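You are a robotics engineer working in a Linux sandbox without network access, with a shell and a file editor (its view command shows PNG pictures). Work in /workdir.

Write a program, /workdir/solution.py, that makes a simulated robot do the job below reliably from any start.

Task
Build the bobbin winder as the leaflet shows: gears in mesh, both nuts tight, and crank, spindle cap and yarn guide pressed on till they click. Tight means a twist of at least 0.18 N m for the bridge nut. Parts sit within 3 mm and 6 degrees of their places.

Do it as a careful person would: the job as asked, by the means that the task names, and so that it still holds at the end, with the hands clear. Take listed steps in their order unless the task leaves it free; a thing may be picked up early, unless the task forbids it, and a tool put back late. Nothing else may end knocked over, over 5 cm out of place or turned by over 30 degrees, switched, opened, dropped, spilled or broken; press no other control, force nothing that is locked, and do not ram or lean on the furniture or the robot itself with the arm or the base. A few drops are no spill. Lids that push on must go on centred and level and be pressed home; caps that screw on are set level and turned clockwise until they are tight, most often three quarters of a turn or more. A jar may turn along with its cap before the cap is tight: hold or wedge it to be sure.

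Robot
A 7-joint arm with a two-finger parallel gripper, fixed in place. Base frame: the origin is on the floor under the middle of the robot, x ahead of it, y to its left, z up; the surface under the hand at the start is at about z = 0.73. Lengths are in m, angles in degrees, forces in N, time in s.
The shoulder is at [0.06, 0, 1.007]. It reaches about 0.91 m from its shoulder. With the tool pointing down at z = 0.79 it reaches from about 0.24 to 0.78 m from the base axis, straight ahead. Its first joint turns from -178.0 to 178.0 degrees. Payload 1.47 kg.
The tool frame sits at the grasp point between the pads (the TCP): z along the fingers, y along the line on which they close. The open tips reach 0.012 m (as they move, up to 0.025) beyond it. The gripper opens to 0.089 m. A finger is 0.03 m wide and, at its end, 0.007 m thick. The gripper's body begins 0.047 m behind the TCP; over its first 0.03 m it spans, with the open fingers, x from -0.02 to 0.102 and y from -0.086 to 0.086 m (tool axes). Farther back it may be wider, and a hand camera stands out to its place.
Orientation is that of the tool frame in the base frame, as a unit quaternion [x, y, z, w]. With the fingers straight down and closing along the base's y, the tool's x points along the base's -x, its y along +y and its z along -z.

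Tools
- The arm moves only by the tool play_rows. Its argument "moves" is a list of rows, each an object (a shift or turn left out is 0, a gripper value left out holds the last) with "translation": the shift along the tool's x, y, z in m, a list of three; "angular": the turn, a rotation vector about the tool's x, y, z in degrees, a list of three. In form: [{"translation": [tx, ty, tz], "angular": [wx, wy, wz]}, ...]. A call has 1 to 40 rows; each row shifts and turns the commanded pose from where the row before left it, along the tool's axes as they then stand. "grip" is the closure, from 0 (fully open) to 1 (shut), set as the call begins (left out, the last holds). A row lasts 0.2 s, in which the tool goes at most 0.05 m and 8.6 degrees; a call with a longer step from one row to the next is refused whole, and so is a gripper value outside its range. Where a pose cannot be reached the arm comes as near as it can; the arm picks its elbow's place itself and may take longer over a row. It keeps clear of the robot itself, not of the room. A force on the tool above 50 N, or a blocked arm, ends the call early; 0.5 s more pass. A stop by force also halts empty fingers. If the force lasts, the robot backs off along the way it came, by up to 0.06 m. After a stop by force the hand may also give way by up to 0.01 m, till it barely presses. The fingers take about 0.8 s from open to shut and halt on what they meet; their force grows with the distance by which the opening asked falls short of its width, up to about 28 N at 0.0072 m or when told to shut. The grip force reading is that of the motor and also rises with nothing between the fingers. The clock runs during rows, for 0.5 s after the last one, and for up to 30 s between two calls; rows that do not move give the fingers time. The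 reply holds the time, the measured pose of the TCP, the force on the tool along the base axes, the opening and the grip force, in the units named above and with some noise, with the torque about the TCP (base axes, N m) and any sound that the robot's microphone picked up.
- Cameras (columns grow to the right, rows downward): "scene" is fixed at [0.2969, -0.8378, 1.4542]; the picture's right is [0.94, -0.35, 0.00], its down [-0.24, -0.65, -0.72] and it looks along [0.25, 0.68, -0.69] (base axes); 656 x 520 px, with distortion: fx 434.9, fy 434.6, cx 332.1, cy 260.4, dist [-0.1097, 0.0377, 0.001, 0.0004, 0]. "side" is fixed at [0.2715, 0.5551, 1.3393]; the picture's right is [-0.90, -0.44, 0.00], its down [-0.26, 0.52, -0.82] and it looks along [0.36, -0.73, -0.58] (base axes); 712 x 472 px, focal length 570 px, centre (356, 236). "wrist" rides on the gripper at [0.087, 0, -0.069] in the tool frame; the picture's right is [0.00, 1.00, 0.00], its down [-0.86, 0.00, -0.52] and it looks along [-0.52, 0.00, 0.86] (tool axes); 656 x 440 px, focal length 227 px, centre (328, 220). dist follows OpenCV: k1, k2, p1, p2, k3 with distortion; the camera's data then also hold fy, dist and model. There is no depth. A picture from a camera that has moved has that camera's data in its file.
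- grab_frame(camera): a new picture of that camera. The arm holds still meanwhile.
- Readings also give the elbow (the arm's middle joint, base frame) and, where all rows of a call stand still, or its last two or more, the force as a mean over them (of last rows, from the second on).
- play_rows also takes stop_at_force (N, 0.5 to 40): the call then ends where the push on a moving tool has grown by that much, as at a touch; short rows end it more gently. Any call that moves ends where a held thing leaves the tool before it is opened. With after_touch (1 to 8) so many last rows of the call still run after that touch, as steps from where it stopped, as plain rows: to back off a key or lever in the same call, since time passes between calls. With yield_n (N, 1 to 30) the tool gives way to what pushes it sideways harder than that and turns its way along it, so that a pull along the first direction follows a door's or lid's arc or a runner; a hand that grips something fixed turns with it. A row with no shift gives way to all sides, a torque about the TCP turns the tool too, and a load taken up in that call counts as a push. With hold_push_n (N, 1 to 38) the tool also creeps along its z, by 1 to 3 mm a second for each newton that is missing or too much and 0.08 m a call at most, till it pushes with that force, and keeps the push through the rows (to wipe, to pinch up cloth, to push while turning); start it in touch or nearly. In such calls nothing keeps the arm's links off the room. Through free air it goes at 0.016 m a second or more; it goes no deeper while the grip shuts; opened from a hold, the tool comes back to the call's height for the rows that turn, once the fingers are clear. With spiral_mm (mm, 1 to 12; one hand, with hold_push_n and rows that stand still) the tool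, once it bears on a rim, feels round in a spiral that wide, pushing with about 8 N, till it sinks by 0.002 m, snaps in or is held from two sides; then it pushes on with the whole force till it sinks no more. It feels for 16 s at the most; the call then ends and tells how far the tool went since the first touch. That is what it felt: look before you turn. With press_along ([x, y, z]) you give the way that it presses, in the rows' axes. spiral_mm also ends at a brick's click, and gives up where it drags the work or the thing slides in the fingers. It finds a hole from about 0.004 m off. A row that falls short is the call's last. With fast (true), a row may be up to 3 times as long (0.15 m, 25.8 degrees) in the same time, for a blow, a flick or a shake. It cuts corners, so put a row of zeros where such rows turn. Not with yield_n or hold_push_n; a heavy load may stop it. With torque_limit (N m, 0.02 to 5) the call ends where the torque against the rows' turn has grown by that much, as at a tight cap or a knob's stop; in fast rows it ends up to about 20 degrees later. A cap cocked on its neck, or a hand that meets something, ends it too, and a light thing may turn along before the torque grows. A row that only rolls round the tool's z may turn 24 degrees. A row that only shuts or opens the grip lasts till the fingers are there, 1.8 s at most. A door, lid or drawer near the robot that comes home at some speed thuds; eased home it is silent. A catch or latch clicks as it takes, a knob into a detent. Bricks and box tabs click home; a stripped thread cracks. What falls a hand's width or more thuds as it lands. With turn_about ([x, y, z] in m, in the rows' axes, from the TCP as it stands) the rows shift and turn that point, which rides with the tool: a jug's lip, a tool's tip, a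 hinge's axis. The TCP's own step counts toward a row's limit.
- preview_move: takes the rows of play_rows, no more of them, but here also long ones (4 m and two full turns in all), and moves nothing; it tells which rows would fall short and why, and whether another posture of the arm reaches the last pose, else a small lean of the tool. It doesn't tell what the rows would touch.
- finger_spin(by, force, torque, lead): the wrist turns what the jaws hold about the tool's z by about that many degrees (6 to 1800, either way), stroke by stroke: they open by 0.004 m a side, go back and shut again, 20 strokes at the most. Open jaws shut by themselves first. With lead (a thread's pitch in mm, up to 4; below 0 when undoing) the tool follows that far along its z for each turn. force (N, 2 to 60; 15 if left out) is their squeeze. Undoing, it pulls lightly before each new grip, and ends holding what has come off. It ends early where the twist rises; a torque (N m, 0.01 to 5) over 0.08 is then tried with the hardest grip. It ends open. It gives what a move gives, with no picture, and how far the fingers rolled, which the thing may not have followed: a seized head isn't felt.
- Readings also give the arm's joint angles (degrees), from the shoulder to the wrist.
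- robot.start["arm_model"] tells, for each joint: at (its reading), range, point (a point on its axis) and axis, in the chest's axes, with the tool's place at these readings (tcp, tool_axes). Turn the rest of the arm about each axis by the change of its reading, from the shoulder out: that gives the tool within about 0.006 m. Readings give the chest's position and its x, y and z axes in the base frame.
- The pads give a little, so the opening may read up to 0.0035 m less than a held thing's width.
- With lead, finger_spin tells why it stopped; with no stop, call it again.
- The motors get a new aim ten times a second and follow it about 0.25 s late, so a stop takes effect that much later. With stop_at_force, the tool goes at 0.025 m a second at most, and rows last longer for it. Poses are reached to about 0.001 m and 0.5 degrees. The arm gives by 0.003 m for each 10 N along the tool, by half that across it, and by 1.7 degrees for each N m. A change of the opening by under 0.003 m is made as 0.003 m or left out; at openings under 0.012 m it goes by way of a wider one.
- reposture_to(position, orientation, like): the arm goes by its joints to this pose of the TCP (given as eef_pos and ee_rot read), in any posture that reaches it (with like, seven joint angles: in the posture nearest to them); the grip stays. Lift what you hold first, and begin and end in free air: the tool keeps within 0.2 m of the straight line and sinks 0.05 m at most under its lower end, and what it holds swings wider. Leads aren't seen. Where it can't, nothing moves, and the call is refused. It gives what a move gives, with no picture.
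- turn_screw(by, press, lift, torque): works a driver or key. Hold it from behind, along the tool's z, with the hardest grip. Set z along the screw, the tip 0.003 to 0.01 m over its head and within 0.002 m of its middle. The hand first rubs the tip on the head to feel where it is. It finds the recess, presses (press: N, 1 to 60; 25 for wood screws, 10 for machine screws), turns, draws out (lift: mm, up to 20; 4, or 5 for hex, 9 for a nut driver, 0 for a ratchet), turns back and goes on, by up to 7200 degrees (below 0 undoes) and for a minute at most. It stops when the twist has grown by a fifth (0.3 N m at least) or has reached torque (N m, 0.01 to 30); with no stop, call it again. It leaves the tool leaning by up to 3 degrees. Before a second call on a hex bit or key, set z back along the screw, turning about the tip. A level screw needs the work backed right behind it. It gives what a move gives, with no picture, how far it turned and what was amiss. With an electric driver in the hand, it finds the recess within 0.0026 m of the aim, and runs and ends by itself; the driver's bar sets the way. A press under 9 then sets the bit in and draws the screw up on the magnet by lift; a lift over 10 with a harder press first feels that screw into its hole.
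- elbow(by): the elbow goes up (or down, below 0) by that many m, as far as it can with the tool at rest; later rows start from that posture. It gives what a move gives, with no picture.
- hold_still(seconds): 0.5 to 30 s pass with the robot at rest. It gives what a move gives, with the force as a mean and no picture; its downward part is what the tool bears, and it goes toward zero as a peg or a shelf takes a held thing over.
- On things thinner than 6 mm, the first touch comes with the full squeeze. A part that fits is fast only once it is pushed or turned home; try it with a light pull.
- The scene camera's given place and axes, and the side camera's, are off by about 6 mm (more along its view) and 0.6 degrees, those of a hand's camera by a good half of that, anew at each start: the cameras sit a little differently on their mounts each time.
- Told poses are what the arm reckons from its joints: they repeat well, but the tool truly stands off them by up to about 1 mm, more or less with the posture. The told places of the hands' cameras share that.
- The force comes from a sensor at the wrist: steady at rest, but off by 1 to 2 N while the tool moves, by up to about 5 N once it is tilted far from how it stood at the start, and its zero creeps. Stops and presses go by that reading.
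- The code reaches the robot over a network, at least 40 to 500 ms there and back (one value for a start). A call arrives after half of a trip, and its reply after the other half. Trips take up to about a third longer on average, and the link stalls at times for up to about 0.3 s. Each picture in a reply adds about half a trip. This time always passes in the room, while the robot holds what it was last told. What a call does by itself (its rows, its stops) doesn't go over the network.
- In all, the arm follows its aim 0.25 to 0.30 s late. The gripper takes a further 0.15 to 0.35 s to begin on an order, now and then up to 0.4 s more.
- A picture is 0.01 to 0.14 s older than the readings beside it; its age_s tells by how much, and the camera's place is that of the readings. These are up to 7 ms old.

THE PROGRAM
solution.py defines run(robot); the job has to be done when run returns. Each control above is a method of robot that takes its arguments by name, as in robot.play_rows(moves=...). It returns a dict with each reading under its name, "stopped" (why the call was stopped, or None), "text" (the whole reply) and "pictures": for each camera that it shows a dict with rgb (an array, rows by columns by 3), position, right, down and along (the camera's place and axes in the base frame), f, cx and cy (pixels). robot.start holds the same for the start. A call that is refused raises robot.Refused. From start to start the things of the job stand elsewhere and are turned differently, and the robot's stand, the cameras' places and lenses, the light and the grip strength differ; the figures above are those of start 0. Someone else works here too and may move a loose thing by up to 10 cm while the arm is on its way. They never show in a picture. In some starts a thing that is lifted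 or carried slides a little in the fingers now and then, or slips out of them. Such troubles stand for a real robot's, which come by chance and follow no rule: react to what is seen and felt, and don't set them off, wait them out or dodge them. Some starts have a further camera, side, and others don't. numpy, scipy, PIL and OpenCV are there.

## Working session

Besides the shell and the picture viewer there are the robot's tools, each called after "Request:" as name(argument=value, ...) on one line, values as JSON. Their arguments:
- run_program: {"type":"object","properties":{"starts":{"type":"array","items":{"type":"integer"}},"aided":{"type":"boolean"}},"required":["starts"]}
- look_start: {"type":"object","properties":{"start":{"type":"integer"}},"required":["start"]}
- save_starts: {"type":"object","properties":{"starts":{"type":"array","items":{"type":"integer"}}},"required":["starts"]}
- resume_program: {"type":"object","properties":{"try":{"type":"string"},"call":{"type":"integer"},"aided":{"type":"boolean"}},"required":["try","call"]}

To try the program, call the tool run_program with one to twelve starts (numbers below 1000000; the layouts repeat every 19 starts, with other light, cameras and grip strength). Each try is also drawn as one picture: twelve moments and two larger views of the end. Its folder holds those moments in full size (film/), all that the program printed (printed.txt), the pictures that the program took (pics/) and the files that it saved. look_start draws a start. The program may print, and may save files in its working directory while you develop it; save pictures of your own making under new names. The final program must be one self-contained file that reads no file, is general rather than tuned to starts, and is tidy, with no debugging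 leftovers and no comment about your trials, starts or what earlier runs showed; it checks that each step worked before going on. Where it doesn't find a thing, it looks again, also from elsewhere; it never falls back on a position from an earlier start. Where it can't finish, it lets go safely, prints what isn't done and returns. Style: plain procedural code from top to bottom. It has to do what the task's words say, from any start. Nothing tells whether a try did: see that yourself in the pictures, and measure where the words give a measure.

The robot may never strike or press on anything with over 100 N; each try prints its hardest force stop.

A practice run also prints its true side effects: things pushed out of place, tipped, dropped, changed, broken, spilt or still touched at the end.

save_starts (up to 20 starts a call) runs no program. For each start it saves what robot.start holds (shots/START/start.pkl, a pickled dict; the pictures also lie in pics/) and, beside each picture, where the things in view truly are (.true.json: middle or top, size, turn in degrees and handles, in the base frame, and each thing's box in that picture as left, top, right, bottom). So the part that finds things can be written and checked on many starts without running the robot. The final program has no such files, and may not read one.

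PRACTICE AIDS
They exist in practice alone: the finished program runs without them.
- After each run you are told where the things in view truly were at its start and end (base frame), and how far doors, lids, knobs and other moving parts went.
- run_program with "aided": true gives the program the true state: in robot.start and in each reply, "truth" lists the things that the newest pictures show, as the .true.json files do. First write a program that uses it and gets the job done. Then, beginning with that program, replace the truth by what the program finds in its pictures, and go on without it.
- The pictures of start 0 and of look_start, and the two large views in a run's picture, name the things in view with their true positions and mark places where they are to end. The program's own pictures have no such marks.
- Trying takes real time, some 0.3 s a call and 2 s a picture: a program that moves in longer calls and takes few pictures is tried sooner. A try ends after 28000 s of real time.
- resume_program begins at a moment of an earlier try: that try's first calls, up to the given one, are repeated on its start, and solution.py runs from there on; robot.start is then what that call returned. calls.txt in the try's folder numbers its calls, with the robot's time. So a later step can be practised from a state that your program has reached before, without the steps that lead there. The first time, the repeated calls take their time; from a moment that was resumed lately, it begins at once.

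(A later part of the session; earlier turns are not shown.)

```bash
cd /workdir && cat src/1_shapes.py src/2_vision.py; cat dbg.py
```

```text
"""Build the bobbin winder with the arm, by wrist camera and by touch.

Poses are 4 x 4 matrices. Lengths are in metres, save for the drawings of
the parts, which are in millimetres. Angles are in degrees.
"""
from itertools import islice, product

import cv2
import numpy as np
from numpy.linalg import inv, norm
from scipy import ndimage
from scipy.spatial import cKDTree
from scipy.spatial.transform import Rotation

MM = 0.001
TABLE = 0.73
UP = np.array([0.0, 0.0, 1.0])

# The robot, its last readings and what it has seen so far.
NOW = {}


# ---------------------------------------------------------------- geometry

def shift(x=0.0, y=0.0, z=0.0):
    pose = np.eye(4)
    pose[:3, 3] = x, y, z
    return pose


def spin(vector):
    """The turn by a rotation vector given in radians."""
    pose = np.eye(4)
    pose[:3, :3] = cv2.Rodrigues(np.array(vector, float))[0]
    return pose


def turn(axis, angle):
    return spin(np.eye(3)["xyz".index(axis)] * np.radians(angle))


def placed(pose, points):
    return points @ pose[:3, :3].T + pose[:3, 3]


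def turned_about(point, rotation):
    return shift(*point) @ rotation @ shift(*-np.asarray(point))


def rotation_vector(pose):
    return Rotation.from_matrix(pose[:3, :3]).as_rotvec()


def heading(vector):
    return np.degrees(np.arctan2(vector[1], vector[0]))


def angle_between(a, b):
    return np.degrees(np.arccos(np.clip(a @ b / norm(a) / norm(b), -1, 1)))


def wrapped(angle, period=360):
    return (angle + period / 2) % period - period / 2


def unit(vectors):
    return vectors / np.maximum(norm(vectors, axis=-1, keepdims=True), 1e-12)


def lattice(*axes):
    return np.stack(np.meshgrid(*axes, indexing="ij"), -1).reshape(-1, len(axes))


def spaced(low, high, step):
    """Middles of equal pieces, about step long, between low and high."""
    count = max(1, round(abs(high - low) / step))
    return low + (np.arange(count) + 0.5) * (high - low) / count


# ------------------------------------------------------ drawings of the kit

def lathe(colour, *profile, at=(0, 0)):
    """A round body along z, from the (z, radius) pairs of its profile."""
    return [dict(form="cone", colour=colour, at=np.array(at) * MM,
                 z=np.array([z0, z1]) * MM, r=np.array([r0, r1]) * MM)
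            for (z0, r0), (z1, r1) in zip(profile, profile[1:]) if z1 > z0]


def slab(colour, x, y, z):
    low, high = np.array([x, y, z]).T * MM
    return [dict(form="box", colour=colour, low=low, high=high)]


def bore(z, radius, at=(0, 0)):
    return [dict(form="bore", at=np.array(at) * MM, z=z * MM, r=radius * MM)]


def wheel(colour, z0, z1, count, root, tip):
    tooth = np.array([[root, -2.1, z1], [tip, -1, z1], [tip, 1, z1], [root, 2.1, z1]]) * MM
    teeth = [dict(form="tooth", corners=placed(turn("z", 360 * k / count), tooth))
             for k in range(count)]
    return lathe(colour, (z0, root), (z1, root)) + teeth


def washer(colour, height, radius, hole):
    return lathe(colour, (0, radius), (height, radius)) + bore(0, hole) + bore(height, hole)


def circle(at, z, radius, step):
    """Points round a level circle, and the outward direction at each."""
    angles = spaced(0, 2 * np.pi, step / max(radius, step))
    out = np.c_[np.cos(angles), np.sin(angles), 0 * angles]
    return np.r_[at, z] + radius * out, out


def line(a, b, step):
    """Points along a line, and its direction at each."""
    share = spaced(0, 1, step / norm(b - a))[:, None]
    return a + share * (b - a), np.tile(unit(b - a), (len(share), 1))


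def sharp_edges(piece, step):
    if piece["form"] == "tooth":
        return [line(a, b, 2.5 * MM) for a, b in zip(piece["corners"], piece["corners"][1:])]
    if piece["form"] == "box":
        corners = lattice(*zip(piece["low"], piece["high"]))
        return [line(a, b, step) for a in corners for b in corners
                if (a < b).sum() == 1 and (a == b).sum() == 2]
    rims = [circle(piece["at"], z, r, min(step, r / 2))
            for z, r in zip(np.atleast_1d(piece["z"]), np.atleast_1d(piece["r"]))]
    return [(points, np.cross(UP, out)) for points, out in rims]


def skin_of(piece, step):
    """Patches of points on a solid piece, each with its normals."""
    if piece["form"] == "box":
        patches = []
        for axis, (side, sign) in [(k, s) for k in range(3) for s in (("low", -1), ("high", 1))]:
            spans = [spaced(a, b, step) for a, b in zip(piece["low"], piece["high"])]
            spans[axis] = [piece[side][axis]]
            points = lattice(*spans)
            patches.append((points, np.tile(sign * np.eye(3)[axis], (len(points), 1))))
        return patches
    patches = [circle(piece["at"], z, np.interp(z, piece["z"], piece["r"]), step)
               for z in spaced(*piece["z"], step)]
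    for z, radius, sign in zip(piece["z"], piece["r"], (-1, 1)):
        for r in spaced(0, radius, step):
            points = circle(piece["at"], z, r, step)[0]
            patches.append((points, np.tile(sign * UP, (len(points), 1))))
    return patches


def blocked(solids, points, eye, slack=0.2 * MM):
    """Which points the solids hide from the eye."""
    length = norm(eye - points, axis=1)
    ray = (eye - points) / length[:, None]
    ray[np.abs(ray) < 1e-9] = 1e-9
    hidden = np.zeros(len(points), bool)
    for solid in solids:
        if solid["form"] == "box":
            a, b = (solid["low"] + slack - points) / ray, (solid["high"] - slack - points) / ray
            hidden |= (np.minimum(a, b).max(1).clip(0)
                       < np.minimum(np.maximum(a, b).min(1), length))
            continue
        a, b = [(z - points[:, 2]) / ray[:, 2] for z in solid["z"]]
        first, last = np.minimum(a, b).clip(slack), np.minimum(np.maximum(a, b), length)
        taper = (solid["r"][1] - solid["r"][0]) / (solid["z"][1] - solid["z"][0])
        off = points[:, :2] - solid["at"]
        radius = solid["r"][0] - slack + taper * (points[:, 2] - solid["z"][0])
        square = (ray[:, :2] ** 2).sum(1) - (taper * ray[:, 2]) ** 2
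        linear = (off * ray[:, :2]).sum(1) - radius * taper * ray[:, 2]
        nearest = np.clip(-linear / np.where(np.abs(square) < 1e-9, 1e-9, square), first, last)
        inside = np.min([square * t * t + 2 * linear * t for t in (first, last, nearest)], 0)
        hidden |= (first < last) & (inside + (off ** 2).sum(1) < radius ** 2)
    return hidden


def inside_of(solids, points):
    return blocked(solids, points, points + 0.3 * MM * UP, 1e-5)


def laid_down(kind, stance):
    """The pose in which a part, turned to a stance, has its middle over the origin and its
    lowest point level with that."""
    centre = placed(stance, kind["middle"])
    return shift(-centre[0], -centre[1], -placed(stance, kind["hull"])[:, 2].min()) @ stance


def drawing(pieces, rests=(np.eye(4),), period=0, step=2.5 * MM):
    """Edges, skin and resting poses of a part. After a turn by period about
    its z it looks the same; period 0 stands for a round part."""
    solids = [piece for piece in pieces if piece["form"] in ("cone", "box")]
    for solid in solids:
        solid["outline"] = np.vstack([points for points, _ in sharp_edges(solid, 3 * step)])
    edges = [edge for piece in pieces for edge in sharp_edges(piece, step * 0.6)]
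    patches = [(points, normals, np.full(len(points), solid["colour"]))
               for solid in solids for points, normals in skin_of(solid, step)]
    skin, normals, colours = [np.concatenate(column) for column in zip(*patches)]
    bare = ~blocked(solids, skin + 0.3 * MM * normals, skin + 0.6 * MM * normals, 1e-5)
    for hole in [piece for piece in pieces if piece["form"] == "bore"]:
        bare &= norm(skin - np.r_[hole["at"], hole["z"]], axis=1) > hole["r"] + MM
    rim, tangents = [np.concatenate(column) for column in zip(*edges)]
    hull = np.vstack([rim, skin[bare]])
    low, high = hull.min(0), hull.max(0)
    middle = np.r_[(low + high)[:2] / 2 if period == 360 else (0, 0), (low + high)[2] / 2]
    kind = dict(solids=solids, rim=rim, tangents=tangents, skin=skin[bare], normals=normals[bare],
                colours=colours[bare], hull=hull, middle=middle, period=period, spacing=step,
                size=norm(hull - middle, axis=1).max())
    return dict(kind, rests=[laid_down(kind, rest) for rest in rests])


# Places on the base plate, whose y runs from the tension post to the far stud.
FAR_STUD, LARGE_PIN, DOUBLE_PIN, SPINDLE_PIN, NEAR_STUD = [
    (0, y) for y in (135, 72, 12, -40.5, -82)]
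SOCKET, POST = (28, -130), (-28, -130)

UPRIGHT, UPSIDE_DOWN, ON_SIDE = np.eye(4), turn("y", 180), turn("y", 90)

KIT = {
    "base": drawing(
        slab("green", (-52, 52), (-155, 155), (0, 10))
        + [piece for at in (LARGE_PIN, DOUBLE_PIN, SPINDLE_PIN)
           for piece in lathe("steel", (10, 2.5), (40, 2.5), at=at)]
        + [piece for at in (FAR_STUD, NEAR_STUD)
           for piece in lathe("steel", (10, 2.5), (55, 2.5), (55, 3), (71.5, 3), at=at)]
        + lathe("green", (10, 11), (25.5, 11), at=SOCKET) + bore(25.5, 4, SOCKET)
        + lathe("green", (10, 10.5), (40, 10.5), at=POST)
        + lathe("steel", (40, 3), (61.5, 3), at=POST),
        period=360, step=5 * MM),
    "leaflet": drawing(
        slab("paper", (-0.5, 0.5), (-210, 210), (0, 297)),
        [turn("y", 28.4)], period=360, step=8 * MM),
    # The bridge's holes count threefold, since they alone tell its ends apart.
    "bridge": drawing(
        slab("beech", (-18, 18), (-122, 122), (0, 10))
        + [piece for z in (0, 10)
           for y, r in ((108.5, 3.5), (45.5, 9.9), (-67, 9.9), (-108.5, 3.5))
           for piece in 3 * bore(z, r, (0, y))],
        period=360, step=4 * MM),
    "large gear": drawing(
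        wheel("red", 13, 22.4, 36, 41.8, 46.8) + lathe("red", (0, 8.5), (13, 8.5))
        + lathe("red", (22.4, 8.5), (66, 8.5)) + lathe("steel", (66, 5), (74.5, 5), (77, 3.8)),
        [UPRIGHT, turn("y", 127)], period=10, step=3 * MM),
    "double gear": drawing(
        wheel("white", 0, 10, 30, 34.4, 39.5) + wheel("white", 10, 24, 12, 12, 16.5)
        + lathe("white", (24, 9), (37, 9)) + bore(0, 3) + bore(37, 3),
        [UPRIGHT, turn("y", 138)], period=60, step=3 * MM),
    "spindle gear": drawing(
        wheel("brass", 0, 10, 12, 12, 16.5) + lathe("brass", (10, 8.6), (52, 8.6))
        + lathe("steel", (52, 3.9), (131, 3.9), (131, 2.5), (141, 2.5)),
        [UPRIGHT, turn("y", 96)], period=30),
    "crank": drawing(
        lathe("black", (0, 12), (16, 12)) + bore(0, 5.2)
        + slab("black", (10, 51), (-6.4, 6.4), (0, 7))
        + lathe("brown", (7, 6.4), (17.4, 9.3), (34.2, 9.3), (40, 5.5), at=(44.3, 0)),
        [turn("y", 4.3) @ turn("x", 90), turn("y", 4.3) @ turn("x", -90), UPRIGHT], period=360),
    "yarn guide": drawing(
        lathe("steel", (0, 2.5), (12, 2.5))
        + lathe("white", (12, 8), (44, 8), (51, 4.3), (62, 9), (66, 4.6)),
        [turn("y", 89)]),
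    "bobbin": drawing(
        lathe("birch", (0, 20), (4, 20), (4, 7.5), (62, 7.5), (62, 20), (66, 20))
        + bore(0, 4.2) + bore(66, 4.2), [UPRIGHT, ON_SIDE]),
    "spacer": drawing(washer("black", 38, 9, 3), [UPRIGHT, ON_SIDE]),
    "drive collar": drawing(washer("orange", 12, 15, 4), [UPRIGHT, ON_SIDE]),
    "tension disc": drawing(washer("steel", 9, 16, 3.3)),
    "nut": drawing(
        lathe("steel", (0, 7), (4, 7), (4, 13), (12, 13)) + bore(0, 3) + bore(12, 3),
        [UPRIGHT, ON_SIDE, UPSIDE_DOWN]),
    "tension weight": drawing(
        lathe("brown", (0, 12), (16, 12), (18, 10)) + bore(0, 3.2) + bore(18, 3.2),
        [UPRIGHT, ON_SIDE, UPSIDE_DOWN]),
    "spindle cap": drawing(
        lathe("blue", (0, 11), (14, 11), (18, 7)) + bore(0, 2.7),
        [UPRIGHT, ON_SIDE, UPSIDE_DOWN]),
}
EITHER_WAY_UP = ("bridge", "spacer", "bobbin", "tension disc")


def thing_at(name, pose):
    return dict(KIT[name], name=name, pose=pose, fitted=False, trusted=False, awkward=False)


def middle_of(thing):
    return placed(thing["pose"], thing["middle"])


def flipped(thing):
    return thing["pose"] @ turned_about(thing["middle"], UPSIDE_DOWN)


def bottom_of(thing):
    return placed(thing["pose"], thing["hull"])[:, 2].min()


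# ---------------------------------------------------------------- the hand

WIDEST = 0.0889


def fingertip(opening):
    """How far the fingertips stand beyond the TCP."""
    return np.sqrt(0.055 ** 2 - (0.035465 - (WIDEST - opening) / 2) ** 2) - 0.030039


def hand_boxes(opening):
    """The hand as boxes in the tool frame: rows of x0, x1, y0, y1, z0, z1."""
    tip, half = fingertip(opening), opening / 2
    boxes = []
    for x, y0, y1, z0, z1 in ((0.015, half, half + 0.007, tip - 0.042, tip),
                              (0.011, half, half + 0.0125, tip - 0.042, tip - 0.006),
                              (0.014, half, half + 0.022, tip - 0.055, tip - 0.04),
                              (0.013, half, max(half + 0.042, 0.05), -0.078, tip - 0.052)):
        boxes += [(-x, x, y0, y1, z0, z1), (-x, x, -y1, -y0, z0, z1)]
    return np.array(boxes + [(-0.027, 0.027, -0.05, 0.05, -0.10, -0.047),
                             (-0.038, 0.038, -0.05, 0.05, -0.29, -0.10),
                             (-0.056, -0.03, -0.018, 0.018, -0.13, -0.092),
                             (0.073, 0.11, -0.016, 0.016, -0.11, -0.072),
                             (0.03, 0.08, -0.01, 0.01, -0.135, -0.09)])


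def corners_of(boxes):
    return boxes[:, lattice([0, 1], [2, 3], [4, 5])]


# ---------------------------------------------------------------- pictures

def prepared(picture, hand, opening):
    """A wrist picture with the hand's pose, its gradients and its log colours."""
    smooth = cv2.GaussianBlur(picture["rgb"].astype(np.float32), (0, 0), 0.6)
    red, green, blue = np.log(smooth + 8).transpose(2, 0, 1)
    return dict(hand=hand, opening=opening, f=picture["f"],
                centre=np.array([picture["cx"], picture["cy"]]) - 0.5,
                across=cv2.Scharr(smooth, -1, 1, 0) / 32, down=cv2.Scharr(smooth, -1, 0, 1) / 32,
                tones=np.dstack([(red + green + blue) / 3, red - green + 0.42 * (blue - green),
                                 blue - green]))


def learn_mount(picture):
    """Where the camera is said to sit on the hand."""
    camera = np.eye(4)
    camera[:3] = np.array([picture[key] for key in ("right", "down", "along", "position")]).T
    NOW["mount"] = inv(NOW["hand"]) @ camera


def camera_of(view):
    return view["hand"] @ NOW["mount"]


def pixels_of(view, points):
    local = placed(inv(camera_of(view)), points)
    return local[..., :2] / np.maximum(local[..., 2:], 1e-3) * view["f"] + view["centre"]


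def sampled(image, pixels):
    """The image read at these pixels; 0 outside it."""
    flat = pixels.reshape(-1, 2).clip(-9, 9999).astype(np.float32)
    grid = np.vstack([flat, np.zeros((512 - len(flat) % 512, 2), np.float32)])
    values = cv2.remap(image, grid.reshape(-1, 512, 2), None, cv2.INTER_LINEAR)
    return values.reshape(len(grid), -1)[:len(flat)].reshape(pixels.shape[:-1] + image.shape[2:])


def blot_out(image, view, points):
    outline = pixels_of(view, points).clip(-9999, 9999).round().astype(np.int32)
    cv2.fillConvexPoly(image, cv2.convexHull(outline), 0)


def free_of_hand(view):
    """1 where the picture shows something else than the hand."""
    if view.get("masked with") is not NOW["mount"]:
        free = np.zeros(view["tones"].shape[:2], np.float32)
        free[3:-3, 3:-3] = 1
        boxes = hand_boxes(view["opening"])[:9] + MM * np.array([-1, 1] * 3)
        for corners in corners_of(boxes):
            blot_out(free, view, placed(view["hand"], corners))
        view["free"], view["masked with"] = free, NOW["mount"]
    return view["free"]


def unexplained(view, margin):
    """1 where the picture shows neither the hand nor a known thing."""
    free = np.ones(view["tones"].shape[:2], np.float32)
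    for thing in NOW["things"]:
        for solid in thing["solids"]:
            blot_out(free, view, placed(thing["pose"], solid["outline"]))
    return cv2.erode(free, np.ones((2 * margin + 1,) * 2)) * free_of_hand(view)


def in_sight(thing, view, points):
    """Which points of a thing the camera sees, past the hand and all known things."""
    eye = camera_of(view)[:3, 3]
    world = placed(thing["pose"], points)
    seen = sampled(free_of_hand(view), pixels_of(view, world)) > 0.9
    way = middle_of(thing) - eye
    for other in [thing] + [other for other in NOW["things"] if other is not thing]:
        off = middle_of(other) - eye
        near = norm(off - way * np.clip(off @ way / (way @ way), 0, 1))
        if near < other["size"] + thing["size"] and seen.any():
            back = inv(other["pose"])
            seen[seen] = ~blocked(other["solids"], placed(back, world[seen]), placed(back, eye))
    return seen


def edges_in(thing, view):
    """The visible edge points of a thing, their pixels and their normals in the picture."""
    eye = placed(inv(thing["pose"]), camera_of(view)[:3, 3])
    edges = [(thing["rim"], thing["tangents"])]
    for cone in [solid for solid in thing["solids"] if solid["form"] == "cone"]:
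        off, z, r = eye[:2] - cone["at"], cone["z"], cone["r"]
        cosine = (r[0] + (r[1] - r[0]) * (eye[2] - z[0]) / (z[1] - z[0])) / max(norm(off), MM)
        for side in (-1, 1) if abs(cosine) < 0.95 else ():
            angle = np.arctan2(off[1], off[0]) + side * np.arccos(cosine)
            ends = np.c_[cone["at"] + r[:, None] * [np.cos(angle), np.sin(angle)], z]
            edges.append(line(*ends, min(thing["spacing"] * 0.6, 2 * MM)))
    points, tangents = [np.concatenate(column) for column in zip(*edges)]
    seen = in_sight(thing, view, points)
    points, ahead = [placed(thing["pose"], p[seen]) for p in (points, points + 1e-4 * tangents)]
    pixels = pixels_of(view, points)
    along = unit(pixels_of(view, ahead) - pixels)
    return points, pixels, np.c_[-along[:, 1], along[:, 0]]


def nearest_edges(view, pixels, normals, reach):
    """How far along each normal the picture has an edge, and how clear it is (0 to 1)."""
    offsets = np.arange(-reach - 1, reach + 1.01, 0.5)
    spots = pixels[:, None] + offsets[:, None] * normals[:, None]
    across, down = sampled(view["across"], spots), sampled(view["down"], spots)
    nx, ny = normals.T[:, :, None, None]
    slope = norm(across * nx + down * ny, axis=2)
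    askew = norm(across * ny - down * nx, axis=2)
    inner = slope[:, 2:-2]
    peak = (inner >= slope[:, 1:-3]) & (inner >= slope[:, 3:-1])
    best = np.argmax(inner * peak * np.exp(-0.5 * (offsets[2:-2] / reach) ** 2), 1)
    rows = np.arange(len(pixels))
    before, top, after = [slope[rows, best + k] for k in (0, 2, 4)]
    fine = np.clip(0.5 * (before - after) / np.minimum(before - 2 * top + after, -1e-3), -0.5, 0.5)
    clear = peak[rows, best] * top ** 2 / (top ** 2 + 64 + 2 * askew[rows, best + 2] ** 2)
    return offsets[best + 2] + fine, clear


def edge_strength(view, pixels, normals):
    """How plain an edge the picture has at these pixels, across these normals (0 to 1)."""
    slope = norm(sampled(view["across"], pixels) * normals[:, :1]
                 + sampled(view["down"], pixels) * normals[:, 1:], axis=-1)
    return slope / (slope + 15)


def fit(thing, views, play, reaches=(4, 3, 2, 1.5), axes=np.eye(3), mount_play=np.zeros(6)):
    """Move a thing till its edges lie on those in the pictures. play tells how far it may
    be off along the axes (mm) and about them (degrees); mount_play, the same for the camera."""
    spread = np.r_[play, mount_play] * np.tile(np.repeat([MM, np.radians(1)], 3), 2)
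    moved = np.zeros(12)
    for reach in reaches:
        pivot, rows, misses, weights = middle_of(thing), [], [], []
        for view in views:
            points, pixels, normals = edges_in(thing, view)
            if len(points) < 12:
                continue
            miss, clear = nearest_edges(view, pixels, normals, reach)
            camera = camera_of(view)
            local = placed(inv(camera), points)
            inward = -(normals * local[:, :2]).sum(1) / local[:, 2]
            pull = np.c_[normals, inward] * view["f"] / local[:, 2:]
            push = pull @ camera[:3, :3].T
            rows.append(np.c_[push @ axes, np.cross(points - pivot, push) @ axes,
                              -pull, -np.cross(local, pull)] * spread)
            misses.append(miss)
            weights.append(clear * min(1, 80 / len(points)) / 0.5 ** 2)
        if not rows:
            return
        rows, misses, weights = [np.concatenate(column) for column in (rows, misses, weights)]
        step = np.zeros(12)
        for scale in (1, 0.5, 0.33, 0.33):
            trust = weights / (1 + ((misses - rows @ step) / (scale * reach)) ** 2)
            step = np.linalg.solve((rows.T * trust) @ rows + np.eye(12),
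                                   (rows.T * trust) @ misses - moved)
        moved += step
        step = step * spread
        thing["pose"] = (shift(*axes @ step[:3]) @ turned_about(pivot, spin(axes @ step[3:6]))
                         @ thing["pose"])
        if np.any(mount_play):
            NOW["mount"] = NOW["mount"] @ shift(*step[6:9]) @ spin(step[9:])




# ======================= DEV WRAPPER
import pickle, time, traceback
np.set_printoptions(precision=4, suppress=True, linewidth=220)
DBG = dict(views=[], f=open('trace.txt', 'w'), clock=0, n=0, truth=[], depth=0)
_print = print
def tr(*a):
    _print('%4d %6.1f' % (DBG['n'], DBG['clock']), ' ' * DBG['depth'], *a, file=DBG['f'], flush=True)
def print(*a):
    tr('PRINT', *a); _print('[%d]' % DBG['clock'], *a)
    import sys
    if sys.exc_info()[0] not in (None, Setback) and 'Traceback' not in str(a): tr('CRASH', traceback.format_exc()[-900:])
SKIP = ('clock','eef_pos','ee_rot','force','wrist_torque','opening','grip_force','joint angles','elbow','chest position','chest axes','mean force')
class Spy:
    def __init__(s, robot): s.r = robot; s.start = robot.start; s.Refused = robot.Refused
    def __getattr__(s, name):
        def call(**k):
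            try: r = getattr(s.r, name)(**k)
            except s.Refused as e: tr('REFUSED', name, e, k); raise
            DBG['n'] += 1
            if 'truth' in r: DBG['truth'] = r['truth']
            if name != 'grab_frame':
                DBG['clock'] = r['clock']
                txt = ' / '.join(l.split('; the commanded')[0].replace('the force on the tool changed by as much as was asked', 'touch')[:200] for l in r['text'].split('\n') if l.split(':')[0] not in SKIP and 'joints allow' not in l)
                o = {a: (round(b, 2) if isinstance(b, float) else b) for a, b in k.items() if a in ('grip', 'stop_at_force', 'hold_push_n', 'spiral_mm')}
                tr('.', name[:4], len(k.get('moves', [])), *['%s=%s' % (a[:6], b) for a, b in o.items()], 'p', r['eef_pos'], 'F', r['force'], 'Tz', r['wrist_torque'][2], 'o', r['opening'], 'g', r['grip_force'], 'q', [round(x) for x in r['joint angles']], txt)
            return r
        return call
NAMES = {'winder base': 'base', 'wooden bobbin': 'bobbin', 'bridge nut': 'nut'}
def versus(thing):
    T = [t for t in DBG['truth'] if NAMES.get(t['name'], t['name']) == thing['name']]
    if not T: return ''
    c = middle_of(thing); t = min(T, key=lambda t: norm(c - t['centre']))
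    return 'err %s tilt %s' % (((c - t['centre']) * 1e3).round(1), t['tilt'])
def six(p): return (p[:3, 3] * 1e3).round(1).tolist() + np.degrees(rotation_vector(p)).round(1).tolist()
def wrap(name, before=None, after=None):
    f = globals()[name]
    def g(*a, **k):
        if before: tr(name.upper(), before(*a, **k))
        DBG['depth'] += 1; t0 = time.time()
        try: r = f(*a, **k)
        finally: DBG['depth'] -= 1
        if after: tr(name.upper(), '->', after(r, *a, **k), '(%.0fs)' % (time.time() - t0))
        return r
    globals()[name] = g
def _look(v):
    DBG['views'].append(dict(n=DBG['n'], hand=v['hand'], opening=v['opening'], truth=DBG['truth'], mount=NOW['mount'], held=NOW['held'] and NOW['held']['name'],
        things=[(t['name'], t['pose'], t['fitted']) for t in NOW['things']]))
    DBG['view'] = v
    return len(DBG['views']) - 1, held_err()
def hd(h): return 'az %d tilt %d' % (heading(h[:, 0]), angle_between(h[:3, 2], -UP) * np.sign(h[2, 0] + 1e-9))
wrap('look', after=_look)
wrap('do_step', lambda s: s['name'], lambda r, s: r)
wrap('take_stock', lambda: missing(), lambda r: (missing(), six(inv(DBG['m0']) @ NOW['mount'])))
wrap('search', after=lambda r, n, *a, **k: r and '%s %.2f %s up %.0f askew %s' % (n, r['rating'], middle_of(r), angle_between(r['pose'][:3, 2], UP), r['awkward']))
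wrap('choose_part', after=lambda r, s: (middle_of(r[0]), hd(r[1]['twin'] @ r[1]['tool']), round(r[1]['opening'], 3), 'down' in r[1] and r[1]['down'][:2, 3]))
wrap('is_there', after=lambda r, t, v, *a: '%s %s %.2f %s' % (t['name'], r, rating(t, v), versus(t)))
def held_err():
    t = NOW['held']; return versus(dict(t, pose=NOW['hand'] @ t['in hand'])) if t else ''
wrap('is_seated', after=lambda r, t, v: '%s %s %s' % (t['name'], r, versus(t)))
wrap('follow_base', after=lambda r, v: '%s %.2f %s' % (r, rating(NOW['base'], v), versus(NOW['base'])))
wrap('move_winder', lambda p: ((p - NOW['base']['pose'])[:3, 3] * 1e3).round(1))
wrap('nut_stroke', after=lambda r, h, a: '%d %.2f' % (a, r))
_rating = rating
def rating(t, v):
    r = _rating(t, v)
    if 'step' in t: tr('RATING', t['name'], '%.2f' % r, len(v))
    return r
wrap('feel_way', after=lambda r, *a, **k: 'short %.1f' % (r * 1e3))
for n in ('set_down', 'thread_on', 'let_go', 'get_clear'): wrap(n, lambda *a: '')
for n in ('tighten', 'press_home'): wrap(n, lambda *a: '', lambda r, *a: r)
wrap('learn_mount', after=lambda r, p: DBG.update(m0=NOW['mount']))
_run = run
def run(robot):
    try: _run(Spy(robot))
    except Exception: print(traceback.format_exc()[-900:])
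    finally:
        pickle.dump(dict(views=DBG['views'], start={k: v for k, v in robot.start.items() if k != 'pictures'}, wood=NOW.get('wood'), table=NOW.get('table'), clutter=NOW.get('clutter')), open('log.pkl', 'wb'))
```

```bash
cd /workdir && cat exp_guide.py; ls runs | tail -20; for d in runs/029_*; do echo $d; grep -E "PRINT" $d/trace.txt | cut -c1-200 | head -40; done; cat t15.py ed.py
```

```text
STEPS[:] = [s for s in STEPS if s['name'] == 'yarn guide']
ATTEMPTS = 2
def thread_on(step):
    thing = NOW["held"]; gather_obstacles()
    way = way_in(step, inv(thing["in hand"]), thing["width"])
    over, hand = step["entry"] - step["rest"], way["hand"]
    travel(shift(z=over + 0.02) @ hand); look()
    _print('hand', hd(hand), 'held', held_err(), 'base', versus(NOW['base']))
    for dx, dy in [(0,0),(.8,0),(-.8,0),(0,.8),(0,-.8),(1.6,0),(-1.6,0),(0,1.6),(0,-1.6),(2.6,0),(-2.6,0),(0,2.6),(0,-2.6),(0,0)]:
        h = shift(dx*MM, dy*MM) @ hand
        reach(shift(z=over + 6 * MM) @ h, 3); out = []
        for force in (4, 10):
            feel_way(shift(z=over - 8 * MM) @ h, force)
            out.append(((NOW['hand'] - hand)[:3, 3] * 1e3 - [0, 0, over * 1e3]).round(1).tolist())
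            if not NOW['stopped']: break
        move(shift(z=0.012) @ NOW['hand'], 0.004); look()
        _print((dx, dy), *out, held_err())
    raise KeyboardInterrupt
def get_clear(): pass
_r2 = run
def run(robot):
    try: _r2(robot)
    except KeyboardInterrupt: pass
026_start64
026_start69
027_start56
027_start57
027_start58
027_start59
027_start60
027_start63
027_start64
027_start69
028_start57
028_start63
028_start64
028_start70
028_start71
028_start74
028_start75
028_start77
029_start63
029_start75
runs/029_start63
runs/029_start75
  47   93.2   PRINT Beginning again: something is no longer where it was.
# replay the search for a fallen part: t15.py run[:k] ...   (k-th take_stock after a loss; default last)
from lab import *
import re
def episodes(R):
    L=open(R.d+'/trace.txt').read().split('\n');out=[]
    for i,l in enumerate(L):
        m=re.search(r"TAKE_STOCK \['([a-z ]+)'\]",l)
        if m:
            ns=[]
            for x in L[i+1:]:
                if 'SEARCH' in x or 'TAKE_STOCK' in x or 'PRINT' in x and 'left out' not in x: break
                if 'LOOK' in x: ns.append(int(x.split()[0]))
            out.append((m.group(1),ns))
    return out
def truth_of(name,V):
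    T={tuple(t['centre']):t for v in V[-4:] for t in v['truth'] if NAMES.get(t['name'],t['name'])==name}
    T=[t for t in T.values() if not any(norm(middle_of(k)-t['centre'])<.012 for k in named(name))];return T[0] if T else None
if __name__=='__main__':
  ims=[]
  for a in sys.argv[1:]:
    R=Run(a.split(':')[0]);name,ns=episodes(R)[int((a+':-1').split(':')[1])];V=[R.view(n) for n in ns]
    NOW['table']=np.where(NOW['table']<.05,NOW['table']+.012*(a<'027'),NOW['table']);T=truth_of(name,V);NOW['lost']={name:np.mean([v['hand'][:3,3] for v in V[-4:]],0)};t0=time.time()
    t=find_part(name,V)
    print(a,name,'true',(placed(inv(NOW['base']['pose']),np.array(T['centre']))*1e3).round(),T['tilt'],'found',t and ('%.2f'%t['rating'],t['awkward'],((middle_of(t)-T['centre'])*1e3).round(),round(angle_between(t['pose'][:3,2],UP))),'%.0fs'%(time.time()-t0),end=' ')
    if t:
        ims+=[crop(v,t,size=260) for v in (best_views(t,V)*2)[:2]]
        NOW['things'].append(t);step=[s for s in STEPS if s['name']==name][-1];t0=time.time()
        NOW['things']=[dict(x,fitted=True) if x['name']==name and x is not t else x for x in NOW['things']]
        NOW['in doubt']=False;import lab
        def pc(t):
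            gather_obstacles(t);w=way_to_push(t);print('PUSH',w and (placed(inv(NOW['base']['pose']),np.array([x[:3,3] for x in w]))*1e3).round().tolist(),end=' ');raise Setback
        lab.push_clear=pc
        try: o,g=choose_part(step)
        except Setback: o=g=None
        print('grasp',o and o['name'],g and ('down' in g,round(g['width'],4),round(g['opening'],4),(g['tool'][:3,3]*1e3).round().tolist(),round(angle_between((g['twin']@g['tool'])[:3,2],-UP))),'%.0fs'%(time.time()-t0))
    else:
        x=thing_at(name,shift(*T['centre'])@shift(*-KIT[name]['middle']));ims+=[crop(v,x,size=260,things=[NOW['base']]) for v in V[-2:]];print()
  save(ims,6)
def edit(p,*pairs):
    s=open(p).read()
    for a,b in zip(pairs[::2],pairs[1::2]):
        if isinstance(a,tuple):
            i=s.index(a[0]);j=s.index(a[1],i) if a[1] else len(s);s=s[:i]+b+s[j:]
        else:
            assert s.count(a)==1,(p,a,s.count(a));s=s.replace(a,b)
    open(p,'w').write(s)
```

```bash
cd /workdir && cat runs/029_start63/printed.txt | cut -c1-200; cat runs/029_start75/printed.txt | cut -c1-200; cat lab.py
```

```text
hand az -60 tilt -43 held err [-0.5  0.2  0.9] tilt 0 base err [-0.1 -0.1 -0.3] tilt 0
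(0, 0) [0.3, 0.4, -7.9] err [0.1 0.4 0.4] tilt 0
(0.8, 0) [0.5, 0.1, -5.8] [0.5, 0.0, -7.7] err [-0.9  0.   0.8] tilt 1
(-0.8, 0) [-0.6, 0.3, -8.5] err [-0.6  0.3  1.1] tilt 0
(0, 0.8) [0.0, 0.5, -8.1] err [-0.8  0.3  0.6] tilt 0
(0, -0.8) [-0.1, 0.1, -8.0] err [-0.1 -0.2  1.2] tilt 0
(1.6, 0) [2.3, -0.3, 1.5] [2.2, -0.3, 1.5] err [-0.8 -0.2  0.9] tilt 1
(-1.6, 0) [-0.5, 0.6, 0.3] [-0.9, 0.0, -5.5] err [-0.7 -0.4  1. ] tilt 0
(0, 1.6) [0.3, 1.3, 0.6] [-0.3, 0.8, -8.1] err [-0.1  0.2  1. ] tilt 1
(0, -1.6) [0.4, -1.2, 1.2] [0.3, -1.1, 1.4] err [-0.3  0.3  0.6] tilt 1
(2.6, 0) [3.2, 0.0, 1.4] [3.1, 0.2, 1.6] err [-0.1  0.   0.8] tilt 1
(-2.6, 0) [-2.3, 0.4, 1.4] [-2.1, 0.2, 1.3] err [-0.9  0.1  0.5] tilt 1
(0, 2.6) [-0.3, 2.7, 1.4] [-0.1, 2.4, 1.3] err [-0.4  0.2  1.4] tilt 1
(0, -2.6) [0.1, -2.8, 1.1] [0.1, -2.8, 1.1] err [-0.   0.2  0.8] tilt 1
(0, 0) [0.2, -0.5, 1.4] [0.5, -0.8, 1.4] err [0.3 0.4 1.2] tilt 1
[93] Beginning again: something is no longer where it was.
hand az 74 tilt 54 held err [ 0.5 -0.3 -3. ] tilt 1 base err [-0.1 -0.1 -0.3] tilt 0
(0, 0) [0.3, -0.1, -7.9] err [ 0.6 -0.2 -2.9] tilt 0
(0.8, 0) [0.4, -0.3, -8.4] err [ 0.5 -0.3 -2.2] tilt 1
(-0.8, 0) [-0.3, -0.1, -7.5] err [-0.3 -1.  -2.4] tilt 0
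(0, 0.8) [0.2, 0.0, -8.0] err [ 0.3 -0.5 -2.3] tilt 0
(0, -0.8) [-0.2, -0.5, -8.0] err [ 0.1 -0.8 -3.4] tilt 0
(1.6, 0) [0.9, 0.3, -3.3] [0.9, -0.9, -4.3] err [-0.2 -0.4 -3.1] tilt 0
(-1.6, 0) [-0.7, -0.3, -7.5] err [-0.1 -0.5 -2.3] tilt 1
(0, 1.6) [0.5, 2.3, -2.2] [0.2, 1.8, -2.5] err [ 0.2 -0.  -3. ] tilt 0
(0, -1.6) [0.0, -0.6, -4.1] [-0.4, -0.7, -7.6] err [-0.5 -1.  -2.8] tilt 0
(2.6, 0) [2.6, 0.1, -2.3] [2.8, -0.1, -2.4] err [-0.1 -0.8 -3. ] tilt 0
(-2.6, 0) [-2.5, -0.3, -2.3] [-2.6, 0.0, -2.2] err [ 0.5 -0.9 -2.4] tilt 0
(0, 2.6) [-0.1, 2.5, -2.2] [-0.3, 2.5, -2.5] err [-0.1 -0.7 -2.6] tilt 1
(0, -2.6) [0.5, -2.7, -2.3] [0.2, -3.3, -2.6] err [ 0.6 -0.9 -2.4] tilt 1
(0, 0) [0.0, -0.3, -7.7] err [-0.4 -0.1 -2.7] tilt 0
import glob,pickle,time,sys
from dev import sheet
from PIL import Image
exec(''.join(open(f).read() for f in sorted(glob.glob('src/*.py'))))
np.set_printoptions(precision=4,suppress=True,linewidth=200)
NAMES={'winder base':'base','wooden bobbin':'bobbin','bridge nut':'nut'}
def tpose(t):
    n=NAMES.get(t['name'],t['name']);K=KIT[n];y=t['yaw'];r=K['rests'][0]
    y={'base':y+90,'bridge':y+90,'yarn guide':y+90}.get(n,y)
    if n=='crank' and t['tilt']<45: r=K['rests'][2]
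    return n,shift(*t['centre'][:2],TABLE)@turn('z',y)@r
def load(path):
    L=pickle.load(open(path,'rb'));V=[]
    for c in L:
        H=np.eye(4);H[:3,:3]=c['R'];H[:3,3]=c['p'];v=prepared(c,H,c['opening']);v.update(rgb=c['rgb'],tag=c['tag'],truth=c.get('truth'));V.append(v)
    NOW.update(mount=np.eye(4),things=[])
    T=[thing_at(*tpose(t)) for t in L[0].get('all',[]) if NAMES.get(t['name'],t['name']) in KIT]
    return L,V,T
def show(view,things,z=2,mask=True):
    I=cv2.resize(view['rgb'],None,fx=z,fy=z,interpolation=cv2.INTER_CUBIC)
    if mask:
        m=cv2.resize(free_of_hand(view),None,fx=z,fy=z)<.5;I[m]=I[m]*.6+[0,0,100]
    for t in things:
        for u,v in (edges_in(t,view)[1]+.5)*z-.5: cv2.circle(I,(int(round(u)),int(round(v))),0,(255,0,255),-1)
    return I
def crop(view,t,half=None,size=300,things=None):
    c=pixels_of(view,middle_of(t));half=half or int(1.25*t['size']*view['f']/norm(middle_of(t)-camera_of(view)[:3,3]))+5
    z=size/2/half;M=np.array([[z,0,size/2-z*c[0]],[0,z,size/2-z*c[1]]])
    I=cv2.warpAffine(view['rgb'],M,(size,size),flags=cv2.INTER_CUBIC)
    for x in things or [t]:
        for u,v in edges_in(x,view)[1]*z+M[:,2]: cv2.circle(I,(int(round(u)),int(round(v))),0,(255,0,255),-1)
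    return I
def mountstr(): return (NOW['mount'][:3,3]*1e3).round(1),np.degrees(rotation_vector(NOW['mount'])).round(2)

import json,os
class Run:
    def __init__(s,d):
        s.d=d=glob.glob(f'runs/{d}*')[0] if not os.path.isdir(d) else d;s.L=pickle.load(open(d+'/log.pkl','rb'));s.V=s.L['views'];learn_arm(s.L['start'])
        s.files={int(os.path.basename(f).split('_')[0]):f for f in glob.glob(d+'/pics/*_wrist.png')}
        s.byn={v['n']:v for v in s.V};F=[s.files[k] for k in sorted(s.files)][1:];s.files={v['n']:f for v,f in zip(s.V,F)};assert len(F)==len(s.V),(len(F),len(s.V))
    def view(s,n,state=True):
        e=s.byn[n];f=s.files[n];c=json.load(open(f[:-3]+'json'));c['rgb']=np.array(Image.open(f).convert('RGB'))
        v=prepared(c,e['hand'],e['opening']);v.update(rgb=c['rgb'],truth=e['truth'],n=n)
        if state:
            T=[dict(thing_at(a,b),fitted=c) for a,b,c in e['things']]
            NOW.update(mount=e['mount'],things=T,wood=s.L['wood'],table=s.L['table'],clutter=s.L['clutter'],bumps=np.zeros((0,3)),hand=e['hand'],opening=e['opening'],lost={});NOW['in vain']=[];NOW['failed grasps']=[]
            NOW['base']=([t for t in T if t['name']=='base']+[None])[0]
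            H=[t for t in T if t['name']==e['held']];NOW['held']=min(H,key=lambda t:norm(middle_of(t)-e['hand'][:3,3])) if H else None
        return v
def named(n): return [t for t in NOW['things'] if t['name']==n]
def save(ims,cols=4): 
    ims=list(ims);h,w=ims[0].shape[:2];ims+=[np.zeros_like(ims[0])]*(-len(ims)%cols)
    Image.fromarray(np.vstack([np.hstack(ims[i:i+cols]) for i in range(0,len(ims),cols)])).save('v/a.png')
```

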